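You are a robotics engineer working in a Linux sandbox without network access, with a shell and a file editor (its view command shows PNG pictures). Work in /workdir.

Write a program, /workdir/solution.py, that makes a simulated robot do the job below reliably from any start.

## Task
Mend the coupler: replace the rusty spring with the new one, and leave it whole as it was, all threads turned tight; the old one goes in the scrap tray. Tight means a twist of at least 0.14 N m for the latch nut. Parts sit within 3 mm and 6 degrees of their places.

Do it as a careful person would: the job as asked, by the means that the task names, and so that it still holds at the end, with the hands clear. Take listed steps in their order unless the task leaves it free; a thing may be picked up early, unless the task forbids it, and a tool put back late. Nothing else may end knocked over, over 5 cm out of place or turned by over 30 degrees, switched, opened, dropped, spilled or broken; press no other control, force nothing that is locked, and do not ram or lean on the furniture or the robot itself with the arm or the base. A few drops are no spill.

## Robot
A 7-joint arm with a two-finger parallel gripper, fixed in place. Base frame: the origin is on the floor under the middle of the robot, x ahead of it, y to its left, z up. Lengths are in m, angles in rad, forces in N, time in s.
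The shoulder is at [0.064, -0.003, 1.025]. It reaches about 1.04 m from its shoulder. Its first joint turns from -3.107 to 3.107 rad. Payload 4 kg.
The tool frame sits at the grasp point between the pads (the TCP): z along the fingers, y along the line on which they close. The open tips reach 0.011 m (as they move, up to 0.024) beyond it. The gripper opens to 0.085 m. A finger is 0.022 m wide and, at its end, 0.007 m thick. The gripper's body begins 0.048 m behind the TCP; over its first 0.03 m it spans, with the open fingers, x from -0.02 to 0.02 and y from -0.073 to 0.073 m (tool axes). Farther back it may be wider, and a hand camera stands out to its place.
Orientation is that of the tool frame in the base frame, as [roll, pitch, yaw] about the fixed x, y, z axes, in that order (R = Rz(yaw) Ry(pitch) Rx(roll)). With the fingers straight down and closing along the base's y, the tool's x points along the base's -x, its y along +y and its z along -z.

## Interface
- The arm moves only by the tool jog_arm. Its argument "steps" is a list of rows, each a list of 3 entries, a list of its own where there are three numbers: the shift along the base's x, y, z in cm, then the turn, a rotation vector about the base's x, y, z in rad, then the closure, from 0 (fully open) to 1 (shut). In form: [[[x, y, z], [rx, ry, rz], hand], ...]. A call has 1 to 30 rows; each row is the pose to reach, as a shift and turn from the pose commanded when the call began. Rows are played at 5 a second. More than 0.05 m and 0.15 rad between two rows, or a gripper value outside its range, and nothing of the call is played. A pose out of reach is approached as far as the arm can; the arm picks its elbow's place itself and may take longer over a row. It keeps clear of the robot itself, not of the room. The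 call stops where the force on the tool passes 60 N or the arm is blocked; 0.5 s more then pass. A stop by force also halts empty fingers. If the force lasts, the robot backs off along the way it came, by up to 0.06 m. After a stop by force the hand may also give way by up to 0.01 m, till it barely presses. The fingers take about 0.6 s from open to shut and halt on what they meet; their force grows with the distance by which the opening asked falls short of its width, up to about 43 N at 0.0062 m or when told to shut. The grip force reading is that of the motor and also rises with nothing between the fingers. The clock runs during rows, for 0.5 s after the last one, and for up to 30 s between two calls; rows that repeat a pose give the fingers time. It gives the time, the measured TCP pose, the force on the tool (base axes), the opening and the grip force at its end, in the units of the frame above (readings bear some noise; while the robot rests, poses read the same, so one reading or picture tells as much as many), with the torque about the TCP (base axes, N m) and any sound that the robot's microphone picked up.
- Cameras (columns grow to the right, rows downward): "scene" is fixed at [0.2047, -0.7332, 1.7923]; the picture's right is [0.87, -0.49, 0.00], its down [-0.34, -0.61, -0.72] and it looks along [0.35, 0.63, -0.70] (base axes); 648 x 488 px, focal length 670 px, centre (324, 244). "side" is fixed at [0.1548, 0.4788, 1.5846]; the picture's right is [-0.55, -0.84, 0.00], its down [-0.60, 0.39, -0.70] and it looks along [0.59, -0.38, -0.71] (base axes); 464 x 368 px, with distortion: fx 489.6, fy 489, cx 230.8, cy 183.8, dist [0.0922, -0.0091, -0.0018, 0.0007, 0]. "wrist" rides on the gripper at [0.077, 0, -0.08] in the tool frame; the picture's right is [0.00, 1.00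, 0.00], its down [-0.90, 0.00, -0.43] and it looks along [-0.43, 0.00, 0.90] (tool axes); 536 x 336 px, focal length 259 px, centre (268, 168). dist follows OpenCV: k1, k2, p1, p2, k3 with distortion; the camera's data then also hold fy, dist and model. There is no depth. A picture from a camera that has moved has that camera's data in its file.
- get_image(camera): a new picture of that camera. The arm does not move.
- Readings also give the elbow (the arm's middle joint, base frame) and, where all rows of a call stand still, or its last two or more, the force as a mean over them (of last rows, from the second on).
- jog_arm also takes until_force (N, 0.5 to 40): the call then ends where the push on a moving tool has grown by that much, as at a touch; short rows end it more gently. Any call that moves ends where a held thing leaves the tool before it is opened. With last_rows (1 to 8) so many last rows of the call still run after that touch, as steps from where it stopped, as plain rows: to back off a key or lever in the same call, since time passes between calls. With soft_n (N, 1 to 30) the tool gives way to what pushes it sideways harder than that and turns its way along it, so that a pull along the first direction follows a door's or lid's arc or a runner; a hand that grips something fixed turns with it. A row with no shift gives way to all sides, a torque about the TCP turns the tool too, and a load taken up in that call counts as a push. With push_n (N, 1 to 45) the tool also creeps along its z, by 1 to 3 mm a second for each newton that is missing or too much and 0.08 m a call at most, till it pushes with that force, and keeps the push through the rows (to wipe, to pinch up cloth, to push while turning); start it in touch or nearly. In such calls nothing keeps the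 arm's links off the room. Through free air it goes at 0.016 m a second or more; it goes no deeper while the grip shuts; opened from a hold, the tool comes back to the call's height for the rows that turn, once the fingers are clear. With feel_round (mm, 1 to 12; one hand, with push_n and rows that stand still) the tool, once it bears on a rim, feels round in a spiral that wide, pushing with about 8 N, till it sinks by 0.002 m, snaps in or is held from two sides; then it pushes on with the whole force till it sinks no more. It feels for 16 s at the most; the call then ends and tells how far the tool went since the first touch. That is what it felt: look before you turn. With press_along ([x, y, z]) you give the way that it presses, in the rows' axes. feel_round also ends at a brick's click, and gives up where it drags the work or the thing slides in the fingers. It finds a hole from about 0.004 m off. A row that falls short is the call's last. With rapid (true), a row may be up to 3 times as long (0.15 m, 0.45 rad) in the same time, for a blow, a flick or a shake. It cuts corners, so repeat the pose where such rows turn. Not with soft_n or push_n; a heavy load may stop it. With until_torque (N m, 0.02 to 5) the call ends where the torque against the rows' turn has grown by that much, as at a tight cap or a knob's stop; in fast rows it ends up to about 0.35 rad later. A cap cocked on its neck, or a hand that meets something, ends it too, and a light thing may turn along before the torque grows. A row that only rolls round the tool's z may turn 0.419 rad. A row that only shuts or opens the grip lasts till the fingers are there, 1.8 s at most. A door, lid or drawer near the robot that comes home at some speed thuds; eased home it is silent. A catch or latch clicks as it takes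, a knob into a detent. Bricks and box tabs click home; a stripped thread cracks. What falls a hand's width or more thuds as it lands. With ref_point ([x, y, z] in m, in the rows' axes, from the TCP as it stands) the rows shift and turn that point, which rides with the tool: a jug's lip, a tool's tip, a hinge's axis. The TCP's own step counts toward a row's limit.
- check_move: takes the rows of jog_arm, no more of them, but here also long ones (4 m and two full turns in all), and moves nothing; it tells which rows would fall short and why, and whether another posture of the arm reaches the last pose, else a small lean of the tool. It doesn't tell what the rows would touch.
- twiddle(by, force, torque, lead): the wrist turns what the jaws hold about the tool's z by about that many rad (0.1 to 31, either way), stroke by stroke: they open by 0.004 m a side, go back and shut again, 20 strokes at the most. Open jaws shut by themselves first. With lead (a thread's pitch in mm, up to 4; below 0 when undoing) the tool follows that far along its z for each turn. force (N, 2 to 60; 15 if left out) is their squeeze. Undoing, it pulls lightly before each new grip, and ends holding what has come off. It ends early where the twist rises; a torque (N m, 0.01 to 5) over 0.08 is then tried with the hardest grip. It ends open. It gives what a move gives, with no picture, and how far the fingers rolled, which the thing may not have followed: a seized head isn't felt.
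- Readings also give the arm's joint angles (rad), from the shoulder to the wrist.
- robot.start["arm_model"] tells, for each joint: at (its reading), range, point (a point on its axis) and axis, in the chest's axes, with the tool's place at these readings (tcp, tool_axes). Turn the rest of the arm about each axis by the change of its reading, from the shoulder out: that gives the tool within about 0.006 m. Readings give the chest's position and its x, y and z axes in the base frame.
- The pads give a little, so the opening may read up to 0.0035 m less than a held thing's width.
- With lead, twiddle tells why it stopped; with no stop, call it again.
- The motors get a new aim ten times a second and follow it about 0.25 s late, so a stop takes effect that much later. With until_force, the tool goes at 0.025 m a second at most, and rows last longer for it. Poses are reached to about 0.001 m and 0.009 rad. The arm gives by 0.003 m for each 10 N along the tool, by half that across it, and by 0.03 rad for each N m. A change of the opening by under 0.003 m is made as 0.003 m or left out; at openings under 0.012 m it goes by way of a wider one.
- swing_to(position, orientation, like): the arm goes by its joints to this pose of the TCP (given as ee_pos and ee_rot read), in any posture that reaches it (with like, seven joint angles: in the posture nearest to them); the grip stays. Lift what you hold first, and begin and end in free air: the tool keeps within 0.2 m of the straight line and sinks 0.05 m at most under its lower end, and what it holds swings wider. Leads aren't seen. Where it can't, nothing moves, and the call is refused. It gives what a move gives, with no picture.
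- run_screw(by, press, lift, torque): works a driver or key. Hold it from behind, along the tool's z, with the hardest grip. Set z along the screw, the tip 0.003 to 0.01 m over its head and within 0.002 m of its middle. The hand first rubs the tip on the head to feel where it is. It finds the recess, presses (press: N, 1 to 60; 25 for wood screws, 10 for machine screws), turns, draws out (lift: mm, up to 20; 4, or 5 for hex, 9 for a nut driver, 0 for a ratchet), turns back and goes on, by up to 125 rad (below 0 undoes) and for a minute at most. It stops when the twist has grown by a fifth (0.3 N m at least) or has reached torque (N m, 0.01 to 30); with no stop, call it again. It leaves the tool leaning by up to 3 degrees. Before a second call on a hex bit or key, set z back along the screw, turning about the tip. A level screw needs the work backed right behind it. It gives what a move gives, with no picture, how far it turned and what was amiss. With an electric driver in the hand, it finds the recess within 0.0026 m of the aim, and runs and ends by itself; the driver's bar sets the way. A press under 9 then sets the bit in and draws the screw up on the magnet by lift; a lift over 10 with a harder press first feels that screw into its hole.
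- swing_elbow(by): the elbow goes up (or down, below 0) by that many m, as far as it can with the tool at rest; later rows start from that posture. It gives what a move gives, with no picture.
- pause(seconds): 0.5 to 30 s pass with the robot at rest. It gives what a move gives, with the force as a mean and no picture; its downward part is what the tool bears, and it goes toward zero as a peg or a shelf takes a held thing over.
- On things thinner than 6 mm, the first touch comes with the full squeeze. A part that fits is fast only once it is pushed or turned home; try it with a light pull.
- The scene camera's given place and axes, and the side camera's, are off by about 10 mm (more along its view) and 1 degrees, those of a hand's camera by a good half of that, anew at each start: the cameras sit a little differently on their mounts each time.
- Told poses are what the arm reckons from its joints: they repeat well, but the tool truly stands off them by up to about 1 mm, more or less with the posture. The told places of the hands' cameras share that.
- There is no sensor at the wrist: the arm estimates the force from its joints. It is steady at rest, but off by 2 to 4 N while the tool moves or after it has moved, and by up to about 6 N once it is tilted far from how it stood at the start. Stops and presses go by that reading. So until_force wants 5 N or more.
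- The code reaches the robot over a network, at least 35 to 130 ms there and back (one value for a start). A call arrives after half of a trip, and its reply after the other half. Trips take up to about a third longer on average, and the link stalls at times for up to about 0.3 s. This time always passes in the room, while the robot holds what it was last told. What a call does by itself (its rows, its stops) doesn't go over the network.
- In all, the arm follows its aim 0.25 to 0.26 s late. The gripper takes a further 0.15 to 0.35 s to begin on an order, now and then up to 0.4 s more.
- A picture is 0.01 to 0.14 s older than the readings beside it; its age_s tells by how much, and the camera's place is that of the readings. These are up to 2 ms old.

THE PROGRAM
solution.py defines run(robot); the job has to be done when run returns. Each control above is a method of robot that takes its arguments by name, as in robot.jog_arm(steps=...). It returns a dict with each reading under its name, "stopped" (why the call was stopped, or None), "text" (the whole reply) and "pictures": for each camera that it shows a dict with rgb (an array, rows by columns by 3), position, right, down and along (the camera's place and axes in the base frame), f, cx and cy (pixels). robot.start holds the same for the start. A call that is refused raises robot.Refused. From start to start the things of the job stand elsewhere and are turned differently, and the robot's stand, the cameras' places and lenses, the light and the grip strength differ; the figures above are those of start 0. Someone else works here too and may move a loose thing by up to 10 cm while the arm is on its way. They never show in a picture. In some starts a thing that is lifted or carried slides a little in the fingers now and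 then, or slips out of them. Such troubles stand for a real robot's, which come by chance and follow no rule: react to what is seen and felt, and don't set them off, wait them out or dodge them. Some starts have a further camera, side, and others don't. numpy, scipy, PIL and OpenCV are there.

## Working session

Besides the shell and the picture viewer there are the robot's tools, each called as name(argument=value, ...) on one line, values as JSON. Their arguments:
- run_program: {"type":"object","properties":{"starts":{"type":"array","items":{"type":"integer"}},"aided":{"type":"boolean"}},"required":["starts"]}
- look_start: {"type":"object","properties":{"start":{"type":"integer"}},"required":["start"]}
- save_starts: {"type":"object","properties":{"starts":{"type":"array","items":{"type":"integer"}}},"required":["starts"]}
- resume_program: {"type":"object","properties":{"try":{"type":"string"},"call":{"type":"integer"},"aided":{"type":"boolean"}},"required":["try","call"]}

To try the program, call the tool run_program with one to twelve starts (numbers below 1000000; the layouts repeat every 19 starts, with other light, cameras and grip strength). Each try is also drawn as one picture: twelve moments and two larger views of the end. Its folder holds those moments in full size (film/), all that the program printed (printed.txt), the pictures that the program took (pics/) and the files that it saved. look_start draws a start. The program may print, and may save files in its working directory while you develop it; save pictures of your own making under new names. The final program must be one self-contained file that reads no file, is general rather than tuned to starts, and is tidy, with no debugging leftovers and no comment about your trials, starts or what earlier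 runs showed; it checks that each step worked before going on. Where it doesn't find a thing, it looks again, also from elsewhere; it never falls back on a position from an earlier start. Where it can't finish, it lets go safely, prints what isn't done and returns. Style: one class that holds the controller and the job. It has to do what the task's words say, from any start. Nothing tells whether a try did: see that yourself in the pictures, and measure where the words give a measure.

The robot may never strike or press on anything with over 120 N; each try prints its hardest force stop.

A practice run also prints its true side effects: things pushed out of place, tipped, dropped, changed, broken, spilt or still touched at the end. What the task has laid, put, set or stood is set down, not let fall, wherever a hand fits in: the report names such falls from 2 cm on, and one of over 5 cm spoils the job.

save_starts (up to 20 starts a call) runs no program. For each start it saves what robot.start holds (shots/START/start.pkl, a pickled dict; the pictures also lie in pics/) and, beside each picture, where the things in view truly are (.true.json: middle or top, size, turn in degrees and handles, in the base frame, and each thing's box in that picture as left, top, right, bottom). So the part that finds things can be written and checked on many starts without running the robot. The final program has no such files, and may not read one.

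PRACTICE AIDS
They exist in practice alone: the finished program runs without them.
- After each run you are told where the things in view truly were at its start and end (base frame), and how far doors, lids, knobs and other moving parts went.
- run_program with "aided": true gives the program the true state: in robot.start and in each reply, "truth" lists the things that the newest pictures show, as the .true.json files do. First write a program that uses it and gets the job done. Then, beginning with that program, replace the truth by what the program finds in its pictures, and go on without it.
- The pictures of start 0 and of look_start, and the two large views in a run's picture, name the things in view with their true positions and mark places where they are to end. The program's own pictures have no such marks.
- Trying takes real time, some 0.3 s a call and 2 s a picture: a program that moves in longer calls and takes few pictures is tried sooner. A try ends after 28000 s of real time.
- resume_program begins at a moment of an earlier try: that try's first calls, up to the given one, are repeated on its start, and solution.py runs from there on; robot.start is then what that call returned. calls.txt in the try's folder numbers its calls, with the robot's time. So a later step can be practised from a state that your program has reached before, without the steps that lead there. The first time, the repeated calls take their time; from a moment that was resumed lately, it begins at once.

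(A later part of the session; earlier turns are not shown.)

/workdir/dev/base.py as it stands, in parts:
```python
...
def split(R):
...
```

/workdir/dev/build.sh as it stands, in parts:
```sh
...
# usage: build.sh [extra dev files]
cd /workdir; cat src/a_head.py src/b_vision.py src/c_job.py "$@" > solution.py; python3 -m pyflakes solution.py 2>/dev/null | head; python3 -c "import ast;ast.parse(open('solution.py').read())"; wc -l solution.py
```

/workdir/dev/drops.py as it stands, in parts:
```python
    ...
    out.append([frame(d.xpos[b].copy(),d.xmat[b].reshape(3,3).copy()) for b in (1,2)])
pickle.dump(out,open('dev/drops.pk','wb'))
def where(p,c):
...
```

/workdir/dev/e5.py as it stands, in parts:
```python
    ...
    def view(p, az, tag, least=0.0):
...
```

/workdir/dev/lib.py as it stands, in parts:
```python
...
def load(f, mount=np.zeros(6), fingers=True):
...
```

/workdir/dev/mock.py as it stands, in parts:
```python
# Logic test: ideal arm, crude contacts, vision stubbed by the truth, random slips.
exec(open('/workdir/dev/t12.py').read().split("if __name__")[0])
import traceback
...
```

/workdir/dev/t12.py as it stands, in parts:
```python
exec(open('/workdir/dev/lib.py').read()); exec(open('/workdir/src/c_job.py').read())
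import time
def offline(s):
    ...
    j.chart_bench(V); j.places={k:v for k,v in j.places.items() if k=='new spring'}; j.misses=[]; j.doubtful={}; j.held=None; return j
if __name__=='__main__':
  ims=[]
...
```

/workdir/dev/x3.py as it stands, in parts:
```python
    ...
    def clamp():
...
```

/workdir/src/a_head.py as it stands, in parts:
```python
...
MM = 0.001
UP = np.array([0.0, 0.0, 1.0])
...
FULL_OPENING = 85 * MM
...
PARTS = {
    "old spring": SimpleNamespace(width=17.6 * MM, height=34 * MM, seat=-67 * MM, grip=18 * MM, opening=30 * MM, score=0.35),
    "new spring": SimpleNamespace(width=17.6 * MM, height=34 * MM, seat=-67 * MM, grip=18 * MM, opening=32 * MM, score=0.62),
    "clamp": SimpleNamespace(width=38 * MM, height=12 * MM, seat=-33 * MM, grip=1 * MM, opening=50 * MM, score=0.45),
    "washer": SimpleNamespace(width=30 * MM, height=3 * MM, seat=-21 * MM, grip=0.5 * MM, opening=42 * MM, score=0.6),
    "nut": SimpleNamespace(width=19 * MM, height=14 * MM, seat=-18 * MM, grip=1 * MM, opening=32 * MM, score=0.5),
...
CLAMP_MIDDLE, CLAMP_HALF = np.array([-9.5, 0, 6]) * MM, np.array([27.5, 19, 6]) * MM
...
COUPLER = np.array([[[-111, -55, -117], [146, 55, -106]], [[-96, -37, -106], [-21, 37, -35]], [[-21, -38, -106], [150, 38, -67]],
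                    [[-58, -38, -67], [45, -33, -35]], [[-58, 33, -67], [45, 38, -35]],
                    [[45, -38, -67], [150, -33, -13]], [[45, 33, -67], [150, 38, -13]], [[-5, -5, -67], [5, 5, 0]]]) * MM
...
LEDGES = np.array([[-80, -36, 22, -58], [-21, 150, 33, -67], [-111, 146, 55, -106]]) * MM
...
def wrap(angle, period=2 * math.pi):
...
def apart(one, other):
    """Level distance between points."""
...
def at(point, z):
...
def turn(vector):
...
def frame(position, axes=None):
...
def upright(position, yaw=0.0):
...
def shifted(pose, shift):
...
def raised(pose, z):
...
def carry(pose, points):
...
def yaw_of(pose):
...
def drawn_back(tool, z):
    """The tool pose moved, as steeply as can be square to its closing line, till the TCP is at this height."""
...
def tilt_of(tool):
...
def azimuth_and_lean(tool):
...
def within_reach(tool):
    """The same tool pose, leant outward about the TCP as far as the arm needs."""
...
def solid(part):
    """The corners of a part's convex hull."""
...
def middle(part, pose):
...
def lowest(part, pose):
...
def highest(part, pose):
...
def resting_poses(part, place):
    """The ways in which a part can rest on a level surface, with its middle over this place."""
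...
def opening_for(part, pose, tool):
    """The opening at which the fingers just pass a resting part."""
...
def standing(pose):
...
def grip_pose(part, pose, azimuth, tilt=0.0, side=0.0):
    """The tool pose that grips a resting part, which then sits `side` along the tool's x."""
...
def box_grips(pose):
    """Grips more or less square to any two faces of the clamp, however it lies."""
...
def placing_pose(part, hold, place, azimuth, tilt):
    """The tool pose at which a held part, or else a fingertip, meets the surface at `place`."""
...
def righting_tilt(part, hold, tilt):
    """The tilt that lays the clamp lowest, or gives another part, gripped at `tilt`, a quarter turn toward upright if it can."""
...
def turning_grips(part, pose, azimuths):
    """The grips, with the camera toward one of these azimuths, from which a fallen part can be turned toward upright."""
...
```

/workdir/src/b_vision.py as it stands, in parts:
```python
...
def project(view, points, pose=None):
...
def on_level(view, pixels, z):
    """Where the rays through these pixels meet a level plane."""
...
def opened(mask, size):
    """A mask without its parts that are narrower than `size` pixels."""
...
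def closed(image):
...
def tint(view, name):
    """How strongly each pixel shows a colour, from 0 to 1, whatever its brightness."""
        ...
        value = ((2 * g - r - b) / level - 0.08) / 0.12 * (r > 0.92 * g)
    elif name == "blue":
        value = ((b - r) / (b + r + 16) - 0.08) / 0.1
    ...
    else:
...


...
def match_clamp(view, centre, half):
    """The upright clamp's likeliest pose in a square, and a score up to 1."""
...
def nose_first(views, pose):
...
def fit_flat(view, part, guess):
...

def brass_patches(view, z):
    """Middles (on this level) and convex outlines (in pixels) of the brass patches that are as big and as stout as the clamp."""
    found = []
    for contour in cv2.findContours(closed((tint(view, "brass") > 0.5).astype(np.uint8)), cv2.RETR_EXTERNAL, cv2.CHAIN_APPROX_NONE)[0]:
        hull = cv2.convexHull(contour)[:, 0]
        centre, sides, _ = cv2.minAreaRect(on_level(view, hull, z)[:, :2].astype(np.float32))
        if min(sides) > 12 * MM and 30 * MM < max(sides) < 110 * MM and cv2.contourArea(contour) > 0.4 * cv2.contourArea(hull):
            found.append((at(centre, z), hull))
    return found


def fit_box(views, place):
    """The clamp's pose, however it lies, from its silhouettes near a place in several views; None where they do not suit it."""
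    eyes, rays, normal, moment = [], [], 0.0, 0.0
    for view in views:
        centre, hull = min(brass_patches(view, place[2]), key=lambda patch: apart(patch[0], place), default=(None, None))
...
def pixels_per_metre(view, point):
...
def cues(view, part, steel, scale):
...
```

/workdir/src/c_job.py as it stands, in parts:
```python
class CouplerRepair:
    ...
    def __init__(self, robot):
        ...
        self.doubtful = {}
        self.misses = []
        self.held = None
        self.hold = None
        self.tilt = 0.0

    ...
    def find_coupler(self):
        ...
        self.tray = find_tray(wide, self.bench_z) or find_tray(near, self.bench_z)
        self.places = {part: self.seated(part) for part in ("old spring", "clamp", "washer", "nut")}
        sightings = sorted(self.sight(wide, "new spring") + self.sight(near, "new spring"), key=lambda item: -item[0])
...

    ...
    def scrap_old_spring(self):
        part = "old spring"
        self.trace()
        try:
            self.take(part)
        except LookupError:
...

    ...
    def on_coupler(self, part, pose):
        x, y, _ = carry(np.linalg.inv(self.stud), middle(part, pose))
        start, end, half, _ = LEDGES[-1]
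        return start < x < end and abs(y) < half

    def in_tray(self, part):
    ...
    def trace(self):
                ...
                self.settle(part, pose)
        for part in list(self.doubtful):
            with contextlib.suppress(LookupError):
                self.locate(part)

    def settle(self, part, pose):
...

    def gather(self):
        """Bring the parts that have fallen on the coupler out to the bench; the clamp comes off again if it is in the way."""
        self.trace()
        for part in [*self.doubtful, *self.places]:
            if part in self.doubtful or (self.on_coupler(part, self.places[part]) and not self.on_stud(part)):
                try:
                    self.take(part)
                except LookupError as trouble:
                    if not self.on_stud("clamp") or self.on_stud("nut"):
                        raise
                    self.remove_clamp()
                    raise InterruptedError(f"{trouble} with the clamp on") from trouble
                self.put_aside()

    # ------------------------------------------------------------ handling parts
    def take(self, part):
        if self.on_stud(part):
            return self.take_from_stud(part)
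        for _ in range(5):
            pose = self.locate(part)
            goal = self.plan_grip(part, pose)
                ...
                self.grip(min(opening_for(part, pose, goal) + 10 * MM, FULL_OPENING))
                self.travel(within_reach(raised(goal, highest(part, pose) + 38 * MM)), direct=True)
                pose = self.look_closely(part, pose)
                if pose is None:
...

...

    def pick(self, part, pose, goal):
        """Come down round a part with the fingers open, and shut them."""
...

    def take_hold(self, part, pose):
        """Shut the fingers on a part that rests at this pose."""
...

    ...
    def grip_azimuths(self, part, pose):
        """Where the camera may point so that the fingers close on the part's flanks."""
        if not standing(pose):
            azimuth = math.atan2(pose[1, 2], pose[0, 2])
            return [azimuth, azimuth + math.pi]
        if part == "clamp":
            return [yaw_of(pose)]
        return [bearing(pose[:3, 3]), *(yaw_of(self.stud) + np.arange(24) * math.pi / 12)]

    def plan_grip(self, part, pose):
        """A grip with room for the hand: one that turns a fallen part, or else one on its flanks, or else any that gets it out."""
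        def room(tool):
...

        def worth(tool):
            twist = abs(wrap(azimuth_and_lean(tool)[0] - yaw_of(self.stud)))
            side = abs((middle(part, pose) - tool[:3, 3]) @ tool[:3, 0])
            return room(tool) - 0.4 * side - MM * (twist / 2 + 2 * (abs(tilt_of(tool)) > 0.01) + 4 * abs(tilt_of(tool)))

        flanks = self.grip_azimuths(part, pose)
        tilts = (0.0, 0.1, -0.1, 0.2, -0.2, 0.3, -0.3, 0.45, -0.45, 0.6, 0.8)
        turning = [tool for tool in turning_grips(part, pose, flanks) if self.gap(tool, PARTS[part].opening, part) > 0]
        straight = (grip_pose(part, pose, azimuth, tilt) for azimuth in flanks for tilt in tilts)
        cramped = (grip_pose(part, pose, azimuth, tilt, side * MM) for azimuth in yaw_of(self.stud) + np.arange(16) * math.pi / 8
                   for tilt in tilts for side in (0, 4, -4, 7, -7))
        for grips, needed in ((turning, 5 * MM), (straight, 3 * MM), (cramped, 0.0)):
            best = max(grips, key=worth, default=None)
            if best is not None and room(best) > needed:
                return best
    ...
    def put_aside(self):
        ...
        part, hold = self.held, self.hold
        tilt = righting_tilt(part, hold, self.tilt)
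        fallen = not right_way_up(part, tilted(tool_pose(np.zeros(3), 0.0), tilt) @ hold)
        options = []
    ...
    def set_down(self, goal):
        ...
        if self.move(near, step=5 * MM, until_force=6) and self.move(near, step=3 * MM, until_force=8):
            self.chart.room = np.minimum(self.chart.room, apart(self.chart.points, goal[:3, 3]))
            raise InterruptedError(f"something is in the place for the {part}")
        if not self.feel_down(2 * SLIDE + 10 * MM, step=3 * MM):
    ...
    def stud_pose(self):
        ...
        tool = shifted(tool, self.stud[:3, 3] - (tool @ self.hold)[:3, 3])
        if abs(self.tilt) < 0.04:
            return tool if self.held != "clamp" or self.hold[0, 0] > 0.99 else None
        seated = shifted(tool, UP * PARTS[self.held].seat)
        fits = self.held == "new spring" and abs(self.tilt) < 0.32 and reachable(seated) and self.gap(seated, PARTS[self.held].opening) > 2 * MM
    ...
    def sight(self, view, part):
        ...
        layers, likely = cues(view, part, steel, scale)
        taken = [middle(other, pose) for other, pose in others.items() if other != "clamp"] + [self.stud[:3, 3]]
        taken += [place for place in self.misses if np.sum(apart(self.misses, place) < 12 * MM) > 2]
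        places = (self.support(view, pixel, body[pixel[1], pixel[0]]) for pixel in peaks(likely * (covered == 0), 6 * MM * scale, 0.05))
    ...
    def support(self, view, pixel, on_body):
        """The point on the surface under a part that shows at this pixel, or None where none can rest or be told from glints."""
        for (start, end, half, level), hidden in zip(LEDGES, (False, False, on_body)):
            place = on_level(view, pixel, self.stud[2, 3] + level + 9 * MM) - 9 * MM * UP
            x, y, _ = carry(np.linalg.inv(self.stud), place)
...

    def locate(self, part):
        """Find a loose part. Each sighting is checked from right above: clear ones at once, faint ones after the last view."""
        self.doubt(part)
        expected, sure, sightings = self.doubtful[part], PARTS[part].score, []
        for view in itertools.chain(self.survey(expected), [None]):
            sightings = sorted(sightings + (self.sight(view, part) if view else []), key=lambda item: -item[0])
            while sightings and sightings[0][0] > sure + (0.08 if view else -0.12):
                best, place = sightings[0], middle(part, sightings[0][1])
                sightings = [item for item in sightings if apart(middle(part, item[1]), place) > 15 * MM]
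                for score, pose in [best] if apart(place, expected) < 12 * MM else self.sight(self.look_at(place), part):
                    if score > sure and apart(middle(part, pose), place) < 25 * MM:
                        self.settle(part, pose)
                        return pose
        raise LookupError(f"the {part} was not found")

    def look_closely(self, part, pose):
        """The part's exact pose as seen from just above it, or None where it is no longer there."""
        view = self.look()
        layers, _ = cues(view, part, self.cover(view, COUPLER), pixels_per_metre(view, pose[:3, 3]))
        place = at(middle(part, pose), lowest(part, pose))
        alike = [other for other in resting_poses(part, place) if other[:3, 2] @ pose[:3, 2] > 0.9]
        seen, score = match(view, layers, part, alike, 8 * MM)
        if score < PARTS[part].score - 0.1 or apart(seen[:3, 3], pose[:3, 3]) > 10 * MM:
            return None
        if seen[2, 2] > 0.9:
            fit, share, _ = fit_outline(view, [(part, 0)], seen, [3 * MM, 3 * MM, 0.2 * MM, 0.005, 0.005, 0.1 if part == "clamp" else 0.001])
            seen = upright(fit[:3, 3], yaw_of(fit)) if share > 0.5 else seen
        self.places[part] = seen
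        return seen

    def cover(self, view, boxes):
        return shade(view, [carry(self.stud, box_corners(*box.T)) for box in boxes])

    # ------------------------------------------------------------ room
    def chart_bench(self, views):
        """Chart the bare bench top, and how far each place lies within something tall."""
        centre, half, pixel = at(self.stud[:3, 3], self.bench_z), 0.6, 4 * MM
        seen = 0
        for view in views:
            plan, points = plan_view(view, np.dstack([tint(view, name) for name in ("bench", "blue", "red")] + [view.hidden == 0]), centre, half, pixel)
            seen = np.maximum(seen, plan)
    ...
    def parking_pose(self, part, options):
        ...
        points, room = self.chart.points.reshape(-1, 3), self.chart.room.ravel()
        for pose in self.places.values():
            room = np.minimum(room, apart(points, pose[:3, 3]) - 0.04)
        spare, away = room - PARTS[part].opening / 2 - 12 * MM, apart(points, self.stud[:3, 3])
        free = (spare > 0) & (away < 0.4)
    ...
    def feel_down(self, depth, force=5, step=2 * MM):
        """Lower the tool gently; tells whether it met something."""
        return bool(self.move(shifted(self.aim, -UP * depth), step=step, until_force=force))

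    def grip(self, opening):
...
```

View /workdir/v/a.png

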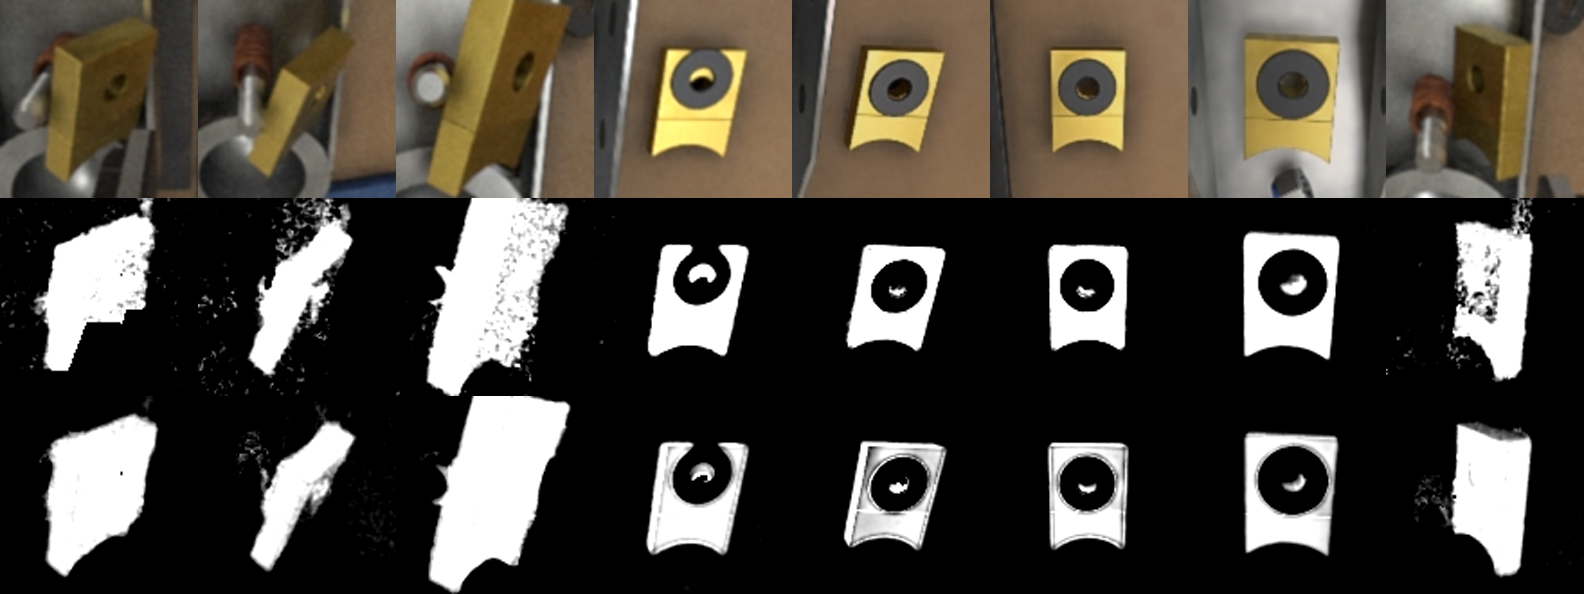

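```bash
cd /workdir && cat > dev/ed.py <<'E'
def sub(p,pairs):
    s=open('/workdir/'+p).read()
    for a,b in pairs:
        assert s.count(a)==1,(s.count(a),a[:70]); s=s.replace(a,b)
    open('/workdir/'+p,'w').write(s)
def between(p,a,b,new):
    s=open('/workdir/'+p).read(); assert s.count(a)==1,(s.count(a),a); i=s.index(a); k=s.index(b,i+1)
    open('/workdir/'+p,'w').write(s[:i]+new+s[k:])
E
python3 - <<'E'
exec(open('/workdir/dev/ed.py').read())
between('src/b_vision.py','def brass_patches','def fit_box','''def brass_patches(view, z):
    """Middles (on this level) and convex outlines (in pixels) of the brass patches that are as big and as stout as the clamp."""
    mask = (tint(view, "dark brass") > 0.5) | ((tint(view, "brass") > 0.5) & (view.rgb[..., 1] > 100))
    count, labels = cv2.connectedComponents(closed(mask.astype(np.uint8)))
    labels *= opened(mask, 5)
    found = []
    for patch in (labels == k for k in np.unique(labels)[1:]):
        hull = cv2.convexHull(cv2.findNonZero(patch.astype(np.uint8))).reshape(-1, 2)
        centre, sides, _ = cv2.minAreaRect(on_level(view, hull, z)[:, :2].astype(np.float32))
        if min(sides) > 12 * MM and 30 * MM < max(sides) < 110 * MM and patch.sum() > 0.4 * cv2.contourArea(hull):
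            found.append((at(centre, z), hull))
    return found


'''.replace("count, labels = cv2.connectedComponents(closed(mask.astype(np.uint8)))\n    labels *= opened(mask, 5)","labels = cv2.connectedComponents(closed(mask.astype(np.uint8)))[1] * opened(mask, 5)"))
sub('src/b_vision.py',[('''    elif name == "blue":''','''    elif name == "dark brass":
        value = ((g - b) / level - 0.27) / 0.2 * (g > 0.58 * r) * (r > 0.92 * g)
    elif name == "blue":''')])
E
python3 dev/t26.py
```

```text
mis 0.47 013_start44 [-0.27  0.78  0.62] tilt 54/57 yaw 61/60 0.3s
mis 0.43 012_start0 [1.1  0.13 2.6 ] tilt 11/0 yaw -103/-104 0.5s
mis 0.47 012_start59 [-1.2   1.7   1.98] tilt 4/0 yaw 80/80 0.5s
mis 0.29 012_start60 [-1.28  1.41  4.06] tilt 11/0 yaw 140/140 0.4s
mis 0.44 012_start65 [-0.04  2.36  5.93] tilt 16/0 yaw 92/92 0.4s
```

View /workdir/v/a.png

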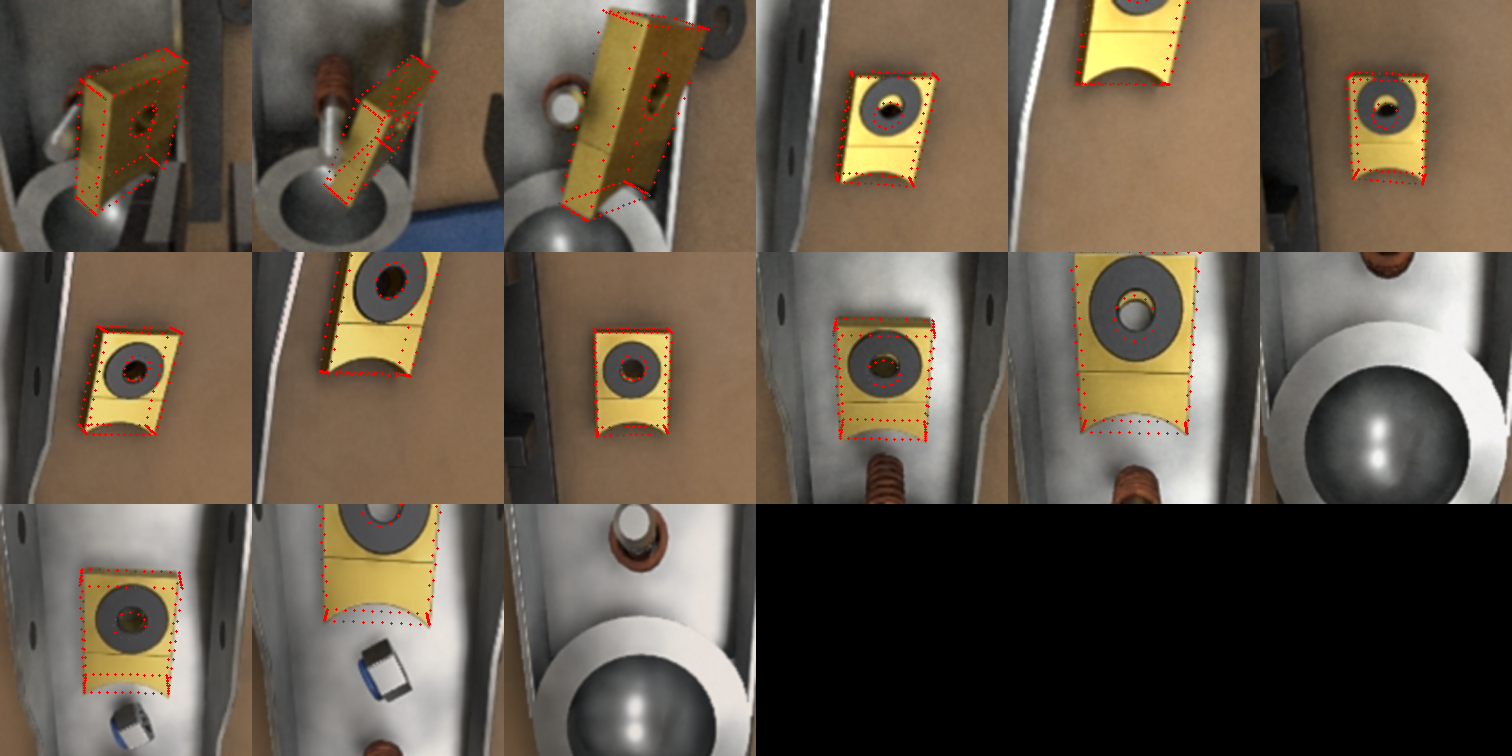

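```bash
cd /workdir && python3 - <<'E'
exec(open('/workdir/dev/ed.py').read())
J='src/c_job.py'
sub(J,[
('''        self.misses = []
''','''        self.misses = []
        self.sought_under_clamp = set()
'''),
('''        part = "old spring"
        self.trace()
        try:''','''        part = "old spring"
        with contextlib.suppress(LookupError):
            self.gather()
        try:'''),
('''        x, y, _ = carry(np.linalg.inv(self.stud), middle(part, pose))
        start, end, half, _ = LEDGES[-1]
        return start < x < end and abs(y) < half
''','''        x, y, _ = carry(np.linalg.inv(self.stud) @ pose, solid(part)).T
        start, end, half, _ = LEDGES[-1]
        return np.any((start < x) & (x < end) & (abs(y) < half))

    def astray(self, part):
        """Whether a part has fallen on the coupler or the clamp, or is the clamp and does not lie flat."""
        pose = self.places.get(part)
        if pose is None or self.on_stud(part):
            return False
        return self.on_coupler(part, pose) or lowest(part, pose) > self.bench_z + 10 * MM or (part == "clamp" and pose[2, 2] < 0.999)
'''),
('''        for part in list(self.doubtful):
            with contextlib.suppress(LookupError):
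                self.locate(part)
''','''        for part in PARTS:
            if part in self.doubtful:
                with contextlib.suppress(LookupError):
                    self.locate(part)
'''),
('''                self.travel(within_reach(raised(goal, highest(part, pose) + 38 * MM)), direct=True)
''','''                self.travel(self.over(part, pose, goal), direct=True)
'''),
('''        tilt = righting_tilt(part, hold, self.tilt)
''','''        tilt = righting_tilt(part, hold, self.tilt)
'''),
('''            self.chart.room = np.minimum(self.chart.room, apart(self.chart.points, goal[:3, 3]))
''','''            self.chart.room = np.minimum(self.chart.room, apart(self.chart.points, goal[:3, 3]))
'''),
('''        if abs(self.tilt) < 0.04:
            return tool if self.held != "clamp" or self.hold[0, 0] > 0.99 else None
''','''        if abs(self.tilt) < 0.04:
            return tool if self.held != "clamp" or np.trace((self.stud.T @ tool @ self.hold)[:3, :3]) > 2.99 else None
'''),
('''        for pose in self.places.values():
            room = np.minimum(room, apart(points, pose[:3, 3]) - 0.04)
''','''        for place in [*self.doubtful.values(), *(pose[:3, 3] for pose in self.places.values())]:
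            room = np.minimum(room, apart(points, place) - 0.04)
'''),
('''        return bool(self.move(shifted(self.aim, -UP * depth), step=step, until_force=force))
''','''        goal = shifted(self.aim, -UP * depth)
        return bool(self.move(goal, step=step, until_force=force)) or self.tool[2, 3] > goal[2, 3] + 2 * MM
'''),
('''        for (start, end, half, level), hidden in zip(LEDGES, (False, False, on_body)):
''','''        clamp = self.places.get("clamp")
        if clamp is not None and not self.on_stud("clamp"):
            place = on_level(view, pixel, highest("clamp", clamp))
            if np.all(np.abs(carry(np.linalg.inv(clamp), place) - CLAMP_MIDDLE)[:2] < CLAMP_HALF[:2]):
                return place
        for (start, end, half, level), hidden in zip(LEDGES, (False, False, on_body)):
'''),
('''        taken = [middle(other, pose) for other, pose in others.items() if other != "clamp"] + [self.stud[:3, 3]]
''','''        taken = [middle(other, pose) for other, pose in others.items()] + [self.stud[:3, 3]]
'''),
])
between(J,'    def gather(self):','    # ------------------------------------------------------------ handling parts','''    def gather(self):
        """Bring the parts that are astray out to bare bench top. The clamp is moved where it may hide one or be in its way."""
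        for _ in range(8):
            self.trace()
            strays = sorted((part for part in PARTS if part in self.doubtful or self.astray(part)), key=lambda part: part != "clamp")
            if not strays:
                return
            try:
                self.take(strays[0])
            except LookupError:
                if strays[0] in {"clamp", *self.sought_under_clamp} or self.on_stud("nut"):
                    raise
                self.sought_under_clamp.add(strays[0])
                self.take("clamp")
            part = self.held
            self.put_aside()
            self.doubt(part)
        raise LookupError("the fallen parts could not be gathered")

''')
between(J,'    def pick(self, part, pose, goal):','    def take_hold','''    def over(self, part, pose, goal):
        """The pose from which the hand sets out for a grip: its fingertips are above the part, and above the stud if that is near."""
        crowded = self.on_stud(part) or (part == "clamp" and self.on_coupler(part, pose))
        return within_reach(drawn_back(goal, max(highest(part, pose), self.stud[2, 3] * crowded) + 38 * MM))

    def pick(self, part, pose, goal):
        """Come down round a part with the fingers open, and shut them."""
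        self.opening = opening_for(part, pose, goal)
        self.travel(self.over(part, pose, goal), direct=not self.on_stud(part))
        if self.move(goal, step=5 * MM, until_force=6):
            self.move(goal, step=3 * MM, until_force=8)
        early = self.tool[2, 3] - goal[2, 3]
        if early > max(4 * MM, (highest(part, pose) - lowest(part, pose)) / 3):
            self.miss(part, pose, f"the fingers met something on the way to the {part}")
        if part == "washer":
            self.feel_down(6 * MM, 8)
        elif early > 1.5 * MM:
            self.move(drawn_back(goal, self.tool[2, 3] + 0.5 * MM), settle=True)
        self.take_hold(part, pose)

''')
between(J,'        def worth(tool):\n            twist','        for grips, needed','''        def worth(tool):
            twist = abs(wrap(azimuth_and_lean(tool)[0] - yaw_of(self.stud)))
            side, _, depth = carry(np.linalg.inv(tool) @ pose, solid(part)).mean(0)
            askew = 20 * MM * math.sqrt(abs(1 - np.abs(tool[:3, 1] @ pose[:3, :3]).max())) + 0.3 * depth if part == "clamp" else 0.0
            return room(tool) - 0.4 * abs(side) - askew - MM * (twist / 2 + 2 * (abs(tilt_of(tool)) > 0.01) + 4 * abs(tilt_of(tool)))

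        flanks = self.grip_azimuths(part, pose)
        tilts = (0.0, 0.1, -0.1, 0.2, -0.2, 0.3, -0.3, 0.45, -0.45, 0.6, 0.8)
        turning = [tool for tool in turning_grips(part, pose, flanks) if part != "clamp" and self.gap(tool, PARTS[part].opening, part) > 0]
        straight = (grip_pose(part, pose, azimuth, tilt) for azimuth in flanks for tilt in tilts)
        cramped = box_grips(pose) if part == "clamp" else (
            grip_pose(part, pose, azimuth, tilt, side * MM) for azimuth in yaw_of(self.stud) + np.arange(16) * math.pi / 8
            for tilt in tilts for side in (0, 4, -4, 7, -7))
''')
between(J,'        if not standing(pose):\n            azimuth = math.atan2','        return [bearing','''        if part == "clamp":
            return [] if self.astray(part) else [yaw_of(pose)]
        if not standing(pose):
            azimuth = math.atan2(pose[1, 2], pose[0, 2])
            return [azimuth, azimuth + math.pi]
''')
between(J,'    def locate(self, part):','    def cover(self','''    def locate(self, part):
        """Find a part that is not on the stud."""
        self.doubt(part)
        pose = self.seek_clamp() if part == "clamp" else self.seek(part)
        if pose is None:
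            raise LookupError(f"the {part} was not found")
        self.settle(part, pose)
        return pose

    def seek(self, part):
        """A small part's pose, or None. Each sighting is checked from right above: clear ones at once, faint ones after the last view."""
        expected, sure, sightings = self.doubtful[part], PARTS[part].score, []
        for view in itertools.chain(self.survey(expected), [None]):
            sightings = sorted(sightings + (self.sight(view, part) if view else []), key=lambda item: -item[0])
            while sightings and sightings[0][0] > sure + (0.08 if view else -0.12):
                best, place = sightings[0], middle(part, sightings[0][1])
                sightings = [item for item in sightings if apart(middle(part, item[1]), place) > 15 * MM]
                for score, pose in [best] if apart(place, expected) < 12 * MM else self.sight(self.look_at(place), part):
                    if score > sure and apart(middle(part, pose), place) < 25 * MM:
                        return pose
        return None

    def seek_clamp(self):
        """The clamp's pose, or None. Unless it lies flat on the bench where it is expected, it is looked at from three sides."""
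        expected = self.doubtful["clamp"]
        for view in self.survey(expected):
            pose, score = match_clamp(view, at(expected, self.bench_z), 0.07)
            if score > PARTS["clamp"].score and expected[2] < self.bench_z + 20 * MM and not self.on_coupler("clamp", pose):
                pose = self.flat_clamp(view, nose_first([view], pose))
                if pose is not None:
                    return pose
            places = [place for place, _ in brass_patches(view, self.bench_z + 0.04) if apart(place, self.stud[:3, 3]) < 0.3]
            for place in sorted(places, key=lambda place: apart(place, expected)):
                if self.charted(self.chart.depth, place[None])[0] > 10 * MM:
                    continue
                self.grip(FULL_OPENING)
                views = [self.look_at(carry(upright(place, yaw_of(self.stud)), offset)) for offset in ([0.03, 0.045, 0], [0.03, -0.045, 0], [-0.015, 0, 0])]
                pose = fit_box(views, place)
                if pose is not None:
                    floor = self.support(views[-1], project(views[-1], carry(pose, CLAMP_MIDDLE)), False)
                    low = floor is not None and pose[2, 2] > 0.93 and abs(carry(pose, at(CLAMP_MIDDLE, 0))[2] - floor[2]) < 8 * MM
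                    flat = self.flat_clamp(views[-1], upright(at(pose[:3, 3], floor[2]), yaw_of(pose))) if low else None
                    return pose if flat is None else flat
        return None

    def flat_clamp(self, view, guess):
        """The clamp's pose if it lies flat near a guess. Out on the bench, a washer that should ride on it has to be over its hole."""
        pose = fit_flat(view, "clamp", guess)
        if pose is not None and "washer" not in {**self.places, **self.doubtful} and not self.on_coupler("clamp", pose):
            washer = fit_flat(view, "washer", shifted(pose, UP * PARTS["clamp"].height))
            if washer is None or apart(washer[:3, 3], pose[:3, 3]) > 3.5 * MM:
                self.settle("clamp", pose)
                self.doubtful["washer"] = pose[:3, 3]
                raise InterruptedError("the washer has left its place on the clamp")
        return pose

    def look_closely(self, part, pose):
        """The part's exact pose as seen from just above it, or None where it is no longer there."""
        if part == "clamp":
            return pose if self.astray(part) else fit_flat(self.look(), part, pose)
        view = self.look()
        layers, _ = cues(view, part, self.cover(view, COUPLER), pixels_per_metre(view, pose[:3, 3]))
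        place = at(middle(part, pose), lowest(part, pose))
        alike = [other for other in resting_poses(part, place) if other[:3, 2] @ pose[:3, 2] > 0.9]
        seen, score = match(view, layers, part, alike, 8 * MM)
        if score < PARTS[part].score - 0.1 or apart(seen[:3, 3], pose[:3, 3]) > 10 * MM:
            return None
        exact = fit_flat(view, part, seen) if seen[2, 2] > 0.9 else None
        self.places[part] = seen if exact is None else exact
        return self.places[part]

''')
E
cat > dev/t28.py <<'E'
exec(open('/workdir/dev/t12.py').read().split("if __name__")[0])
D=pickle.load(open('dev/drops.pk','rb')); import collections; C=collections.Counter()
js=[offline(r) for r in ('013_start38','013_start44','013_start3','011_start58')]
for k,(c,w) in enumerate(D):
    j=js[k%4]; c=c.copy()
    if c[2,2]<0: c=c@frame([0,0,.012],turn([math.pi,0,0]))
    t=math.degrees(math.acos(min(c[2,2],1))); pose=j.stud@c
    if t<3: pose=upright(pose[:3,3],yaw_of(pose))
    j.places={'old spring':j.seated('old spring'),'clamp':pose}; x,y,z=carry(c,CLAMP_MIDDLE)*1000
    if not j.astray('clamp') and k%5 or (abs(y)>60 and k%3): continue
    t0=time.time(); g=j.plan_grip('clamp',pose); s='%3d (%4.0f %4.0f %4.0f) tilt %2.0f yaw %4.0f'%(k,x,y,z,t,math.degrees(yaw_of(c)))
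    if g is None: print(s,'NONE'); continue
    o=opening_for('clamp',pose,g); way=min(j.gap(drawn_back(g,g[2,3]+h),o) for h in np.linspace(0,.06,7))
    a=np.abs(g[:3,1]@pose[:3,:3]); hold=np.linalg.inv(g)@pose; rt=righting_tilt('clamp',hold,0)
    j.held='clamp'; j.hold=hold; j.tilt=tilt_of(g); del j.places['clamp']; j.set_down=lambda goal:None
    try: j.put_aside(); ok=''
    except LookupError: ok='NOPARK'
    print(s,'axis %d askew %2.0f tilt %.1f roll %.1f room %.1f way %.1f'%(a.argmax(),math.degrees(math.acos(min(a.max(),1))),tilt_of(g),g[2,1],j.gap(g,o)*1000,way*1000),(carry(hold,CLAMP_MIDDLE)*1000).round()[::2],'lay %.2f -> %.0f'%(rt,math.degrees(math.acos(min(1,abs((placing_pose('clamp',hold,0*UP,0,rt)@hold)[2,2]))))),ok,'%.0fs'%(time.time()-t0),flush=True)
E
timeout 560 python3 dev/t28.py
```

```text
  0 (  -7   33  -29) tilt  0 yaw   -0 axis 0 askew  0 tilt 0.0 roll 0.0 room 5.2 way 5.2 [ 0. 19.] lay 0.00 -> 0  1s
  6 ( -48  -65 -103) tilt 18 yaw  -16 NONE
  8 ( -19   23  -29) tilt  0 yaw   21 axis 0 askew  0 tilt 0.0 roll 0.0 room 7.9 way 7.9 [ 0. 19.] lay 0.00 -> 0  1s
  9 ( -60  -83 -106) tilt 17 yaw   19 axis 0 askew  0 tilt -0.0 roll -0.0 room 10.4 way 10.4 [-8. 15.] lay 0.20 -> 5  1s
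 12 ( -70  -86 -105) tilt 19 yaw   48 axis 1 askew  0 tilt 0.0 roll -0.3 room 11.4 way 11.4 [-0. 22.] lay 0.00 -> 0  1s
 15 ( -24  135 -111) tilt  0 yaw   -4 axis 0 askew  0 tilt 0.0 roll 0.0 room 6.8 way 6.8 [-8. 19.] lay 0.00 -> 0  7s
 18 ( -16   23  -18) tilt 54 yaw   -5 axis 0 askew  0 tilt -0.0 roll -0.1 room 7.1 way 7.1 [-0. 15.] lay 0.55 -> 22  5s
 19 ( -17  -28  -28) tilt  4 yaw    8 axis 0 askew  0 tilt 0.0 roll -0.0 room 6.8 way 6.8 [ 0. 19.] lay 0.05 -> 1  7s
 21 ( -21  120 -108) tilt  5 yaw  -15 axis 0 askew 20 tilt 0.3 roll 0.0 room 6.6 way 6.6 [ 8. 23.] lay 0.40 -> 5  7s
 26 ( -10   33  -29) tilt  0 yaw    7 axis 0 askew  0 tilt 0.0 roll 0.0 room 7.1 way 7.1 [ 0. 19.] lay 0.00 -> 0  6s
 29 ( -22   32  -29) tilt  0 yaw   -8 axis 0 askew  0 tilt 0.0 roll 0.0 room 7.9 way 7.9 [-0. 19.] lay 0.00 -> 0  2s
 30 ( -70  107 -111) tilt  0 yaw    8 axis 0 askew  0 tilt 0.0 roll 0.0 room 11.2 way 11.2 [-0. 15.] lay 0.00 -> 0  6s
 31 ( -29   33  -29) tilt  0 yaw   -8 axis 0 askew  0 tilt 0.0 roll 0.0 room 7.9 way 7.9 [ 0. 19.] lay 0.00 -> 0  7s
 33 ( -16  -85 -105) tilt 10 yaw  -36 axis 0 askew 20 tilt -0.0 roll 0.1 room 8.1 way 8.1 [-0. 13.] lay 0.00 -> 8  1s
 36 (  10   80 -105) tilt 11 yaw  -37 NONE
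 45 ( -28   69 -105) tilt 20 yaw   -0 axis 0 askew  0 tilt -0.0 roll 0.0 room 5.1 way 5.1 [-0. 19.] lay 0.30 -> 3  4s
 48 ( -53  -74 -106) tilt 17 yaw   -0 axis 0 askew  0 tilt -0.0 roll -0.0 room 7.6 way 7.6 [-0. 15.] lay -0.15 -> 9  1s
 50 ( -21   18  -10) tilt 40 yaw   -1 axis 1 askew  0 tilt -0.0 roll 0.5 room 10.2 way 10.2 [ 0. 22.] lay -0.50 -> 1  6s
 60 (   4  105 -111) tilt  0 yaw   21 axis 0 askew  0 tilt 0.0 roll 0.0 room 7.8 way 7.8 [16. 19.] lay 0.00 -> 0  1s
 66 ( -32   70 -104) tilt 15 yaw  -22 axis 0 askew  0 tilt 0.3 roll -0.1 room 2.9 way 2.9 [-0. 15.] lay 0.00 -> 3  6s
 74 (   2  -21  -20) tilt 56 yaw   13 axis 0 askew  0 tilt -0.0 roll 0.2 room 9.5 way 9.5 [ 0. 15.] lay 0.60 -> 21  6s
 75 (  -5  -18  -16) tilt 65 yaw  -21 axis 0 askew  0 tilt 0.0 roll -0.0 room 7.2 way 7.2 [-0. 15.] lay -0.60 -> 30  8s
 78 (  -6  -20  -18) tilt 61 yaw   -0 axis 0 askew  0 tilt 0.0 roll -0.1 room 7.9 way 7.9 [-0. 25.] lay -0.60 -> 26  6s
 79 ( -15  -11  -16) tilt 71 yaw  -29 axis 0 askew  0 tilt 0.0 roll -0.1 room 12.6 way 12.6 [-0. 15.] lay -0.60 -> 37  8s
 81 ( -16  -21  -28) tilt  3 yaw  -24 axis 0 askew  0 tilt 0.0 roll -0.0 room 8.9 way 8.9 [-0. 19.] lay -0.05 -> 0  2s
 82 ( -15  -33  -29) tilt  0 yaw   -8 axis 0 askew  0 tilt 0.0 roll 0.0 room 7.9 way 7.9 [ 0. 19.] lay 0.00 -> 0  6s
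 84 ( -46  -69 -105) tilt 19 yaw    3 axis 0 askew  0 tilt -0.0 roll -0.0 room 7.9 way 7.9 [ 0. 19.] lay 0.30 -> 2  1s
 89 (  -2   31  -29) tilt  0 yaw    4 axis 0 askew 20 tilt 0.0 roll 0.0 room 8.5 way 8.5 [ 8. 17.] lay 0.00 -> 0  1s
 90 (  13   98 -111) tilt  0 yaw  -12 axis 0 askew  0 tilt 0.0 roll 0.0 room 3.5 way 3.5 [-0. 15.] lay 0.00 -> 0  6s
 96 (   5  -84 -105) tilt 11 yaw  -36 axis 0 askew  0 tilt 0.3 roll -0.1 room 8.7 way 8.7 [-0. 19.] lay 0.15 -> 0  1s
103 (  -6  -32  -29) tilt  0 yaw    4 axis 0 askew  0 tilt 0.0 roll 0.0 room 3.0 way 3.0 [ 0. 15.] lay 0.00 -> 0  7s
105 ( -27  141 -111) tilt  0 yaw  -64 NONE
108 (  -4  -21  -20) tilt 53 yaw    1 axis 0 askew  0 tilt 0.0 roll 0.0 room 8.2 way 8.2 [-0. 25.] lay 0.85 -> 4  1s
114 (   2   20  -16) tilt 67 yaw   20 axis 0 askew  0 tilt 0.0 roll 0.0 room 6.6 way 6.6 [-0. 25.] lay -0.60 -> 32  6s
116 (  -3   31  -29) tilt  0 yaw    2 axis 0 askew  0 tilt 0.0 roll 0.0 room 0.7 way 0.7 [ 0. 15.] lay 0.00 -> 0  1s
120 ( -58 -122 -111) tilt  0 yaw    8 axis 1 askew  0 tilt 0.0 roll 0.0 room 14.5 way 14.5 [-10.  18.] lay 0.00 -> 0  1s
123 ( -17  -33  -29) tilt  0 yaw   -5 axis 0 askew  0 tilt 0.0 roll 0.0 room 7.9 way 7.9 [-0. 19.] lay 0.00 -> 0  7s
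129 (   4  -36  -29) tilt  0 yaw  -16 axis 0 askew 20 tilt 0.0 roll 0.0 room 8.5 way 8.5 [-0. 17.] lay 0.00 -> 0  2s
135 ( -28 -144 -111) tilt  0 yaw  -21 axis 1 askew  0 tilt 0.5 roll 0.0 room 20.0 way 20.0 [-9. 19.] lay 0.45 -> 0  7s
137 ( -23   27  -28) tilt  4 yaw   -3 axis 0 askew  0 tilt 0.0 roll 0.0 room 7.4 way 7.4 [ 0. 19.] lay 0.05 -> 1  2s
141 (   5   25  -36) tilt 60 yaw  -24 axis 0 askew 17 tilt -0.0 roll -0.3 room 7.4 way 7.4 [-0. 13.] lay -0.60 -> 22  8s
146 ( -14   22  -18) tilt 52 yaw   -2 axis 0 askew  0 tilt -0.0 roll -0.1 room 9.4 way 9.4 [-0. 15.] lay 0.55 -> 21  6s
147 ( -19   14  -16) tilt 58 yaw   23 axis 0 askew  0 tilt -0.0 roll 0.1 room 11.4 way 11.4 [ 0. 15.] lay -0.60 -> 23  8s
150 (  -3   29  -29) tilt  0 yaw   -0 axis 0 askew 20 tilt 0.0 roll 0.0 room 8.5 way 8.5 [-0. 17.] lay 0.00 -> 0  6s
155 (  -8   30  -29) tilt  0 yaw   18 axis 0 askew  0 tilt 0.0 roll 0.0 room 3.5 way 3.5 [-0. 15.] lay 0.00 -> 0  7s
164 (  -3  -22  -19) tilt 48 yaw   -5 axis 0 askew  0 tilt -0.0 roll 0.1 room 7.6 way 7.6 [ 0. 19.] lay -0.60 -> 14  1s
165 ( -18  -35  -29) tilt  4 yaw   21 axis 1 askew  0 tilt -0.0 roll -0.1 room 8.1 way 8.1 [-0. 22.] lay 0.00 -> 1  1s
171 ( -20    9  -10) tilt 49 yaw  -22 axis 1 askew  0 tilt -0.0 roll -0.0 room 13.8 way 13.8 [ 0. 18.] lay -0.60 -> 15  8s
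180 ( -21   32  -29) tilt  0 yaw   -7 axis 0 askew  0 tilt 0.0 roll 0.0 room 7.9 way 7.9 [-0. 19.] lay 0.00 -> 0  1s
181 ( -11  -20  -17) tilt 47 yaw  -18 axis 0 askew  0 tilt -0.0 roll 0.0 room 11.9 way 11.9 [ 0. 15.] lay -0.50 -> 19  8s
186 ( -44   77 -105) tilt 12 yaw  -27 axis 0 askew  0 tilt -0.0 roll -0.1 room 8.0 way 8.0 [16. 15.] lay -0.20 -> 0  6s
187 ( -12   28  -29) tilt  0 yaw   11 axis 0 askew  0 tilt 0.0 roll 0.0 room 7.9 way 7.9 [ 0. 19.] lay 0.00 -> 0  7s
190 ( -20   27  -29) tilt  0 yaw    4 axis 0 askew  0 tilt 0.0 roll 0.0 room 7.9 way 7.9 [-0. 19.] lay 0.00 -> 0  6s
193 ( -19  -10   -7) tilt 44 yaw   -6 axis 1 askew  0 tilt 0.0 roll -0.4 room 7.0 way 7.0 [ 0. 18.] lay -0.55 -> 9  1s
195 ( -74   84 -111) tilt  0 yaw    3 axis 0 askew  0 tilt 0.0 roll 0.0 room 11.2 way 11.2 [-0. 15.] lay 0.00 -> 0  7s
201 ( -37 -113 -109) tilt  4 yaw   51 axis 0 askew  0 tilt -0.0 roll -0.1 room 13.6 way 13.6 [-0. 15.] lay 0.00 -> 1  1s
202 (  -4   23  -19) tilt 58 yaw  -19 axis 0 askew  0 tilt -0.0 roll -0.2 room 11.2 way 11.2 [ 0. 15.] lay 0.60 -> 23  5s
207 ( -21   29  -29) tilt  0 yaw    2 axis 0 askew  0 tilt 0.0 roll 0.0 room 7.9 way 7.9 [-0. 19.] lay 0.00 -> 0  7s
209 (  -5  -22  -19) tilt 59 yaw   15 axis 0 askew  0 tilt -0.0 roll 0.2 room 11.5 way 11.5 [-0. 15.] lay 0.65 -> 21  2s
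210 ( -10   22  -19) tilt 55 yaw   -5 axis 0 askew  0 tilt 0.0 roll -0.1 room 7.6 way 7.6 [ 0. 15.] lay 0.60 -> 21  5s
215 ( -29  -35  -29) tilt  0 yaw   -0 axis 0 askew  0 tilt 0.0 roll 0.0 room 7.9 way 7.9 [ 0. 19.] lay 0.00 -> 0  7s
223 (  -6  -34  -29) tilt  0 yaw   -4 axis 0 askew  0 tilt 0.0 roll 0.0 room 3.8 way 3.8 [ 0. 15.] lay 0.00 -> 0  7s
225 ( -26   90 -111) tilt  0 yaw    8 axis 0 askew  0 tilt 0.0 roll 0.0 room 8.3 way 8.3 [ 8. 15.] lay 0.00 -> 0  1s
228 (  -1  -29  -29) tilt  0 yaw    1 axis 0 askew 20 tilt 0.0 roll 0.0 room 8.5 way 8.5 [ 0. 17.] lay 0.00 -> 0  1s
230 ( -11   29  -28) tilt  4 yaw  -10 axis 0 askew  0 tilt 0.0 roll 0.0 room 8.0 way 8.0 [-0. 19.] lay 0.05 -> 1  6s
237 ( -48  -70 -104) tilt 14 yaw   31 axis 0 askew 20 tilt -0.0 roll -0.1 room 7.6 way 7.6 [-8. 13.] lay 0.00 -> 12  1s
238 ( -12   33  -29) tilt  0 yaw   -6 axis 0 askew  0 tilt 0.0 roll 0.0 room 7.9 way 7.9 [ 0. 19.] lay 0.00 -> 0  6s
240 ( -54   69 -104) tilt 15 yaw   26 axis 0 askew 20 tilt -0.0 roll -0.1 room 6.5 way 6.5 [-0. 17.] lay 0.20 -> 5  1s
244 (  -7  -24  -28) tilt  4 yaw   -9 axis 0 askew  0 tilt -0.0 roll -0.0 room 6.0 way 6.0 [-0. 19.] lay -0.05 -> 1  1s
247 (  -4  -17  -16) tilt 68 yaw  -18 axis 0 askew  0 tilt -0.0 roll -0.1 room 8.5 way 8.5 [-0. 19.] lay -0.60 -> 34  8s
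255 ( -83 -113 -111) tilt  0 yaw    3 axis 1 askew  0 tilt 0.0 roll 0.0 room 7.5 way 7.5 [-9. 18.] lay 0.00 -> 0  2s
258 (  -2  -67 -104) tilt 22 yaw   -0 NONE
264 (  13  -81 -105) tilt 11 yaw  -42 axis 0 askew  0 tilt 0.6 roll -0.1 room 6.0 way 6.0 [ 0. 19.] lay 0.40 -> 3  1s
265 ( -13   30  -29) tilt  0 yaw    8 axis 0 askew  0 tilt 0.0 roll 0.0 room 7.9 way 7.9 [ 0. 19.] lay 0.00 -> 0  1s
267 (  -8   22  -18) tilt 51 yaw    1 axis 0 askew  0 tilt -0.0 roll 0.1 room 8.4 way 8.4 [ 0. 19.] lay -0.60 -> 16  7s
269 (   7  -25  -37) tilt 58 yaw   23 axis 0 askew 17 tilt -0.0 roll 0.3 room 9.1 way 9.1 [ 0. 17.] lay -0.60 -> 21  7s
270 (  20   95 -111) tilt  0 yaw   -5 axis 0 askew  0 tilt 0.0 roll 0.0 room 5.5 way 5.5 [-8. 15.] lay 0.00 -> 0  6s
273 (  -8  -63 -103) tilt 27 yaw   -0 axis 0 askew  0 tilt 0.0 roll -0.0 room 6.5 way 6.5 [ 8. 19.] lay -0.45 -> 1  8s
278 (  -3  -20  -21) tilt 61 yaw    7 axis 0 askew  0 tilt 0.0 roll 0.1 room 7.0 way 7.0 [-0. 15.] lay 0.70 -> 21  6s
279 (  -9  -74 -105) tilt 14 yaw  -17 axis 0 askew  0 tilt 0.0 roll 0.1 room 7.5 way 7.5 [-8. 19.] lay 0.25 -> 1  8s
282 ( -28  -75 -105) tilt 14 yaw  -20 NONE
285 (  -4 -144 -111) tilt  0 yaw   -2 axis 1 askew  0 tilt 0.0 roll 0.0 room 38.3 way 38.3 [-10.  18.] lay 0.00 -> 0  1s
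286 ( -27   36  -29) tilt  0 yaw  -17 axis 0 askew  0 tilt 0.0 roll 0.0 room 7.2 way 7.2 [ 0. 19.] lay 0.00 -> 0  6s
291 (  -7  -17  -16) tilt 65 yaw  -15 axis 0 askew  0 tilt -0.0 roll -0.1 room 8.0 way 8.0 [ 0. 15.] lay -0.60 -> 31  8s
292 ( -14  -22  -18) tilt 54 yaw    4 axis 0 askew  0 tilt 0.0 roll 0.1 room 9.2 way 9.2 [-0. 15.] lay 0.60 -> 20  1s
```

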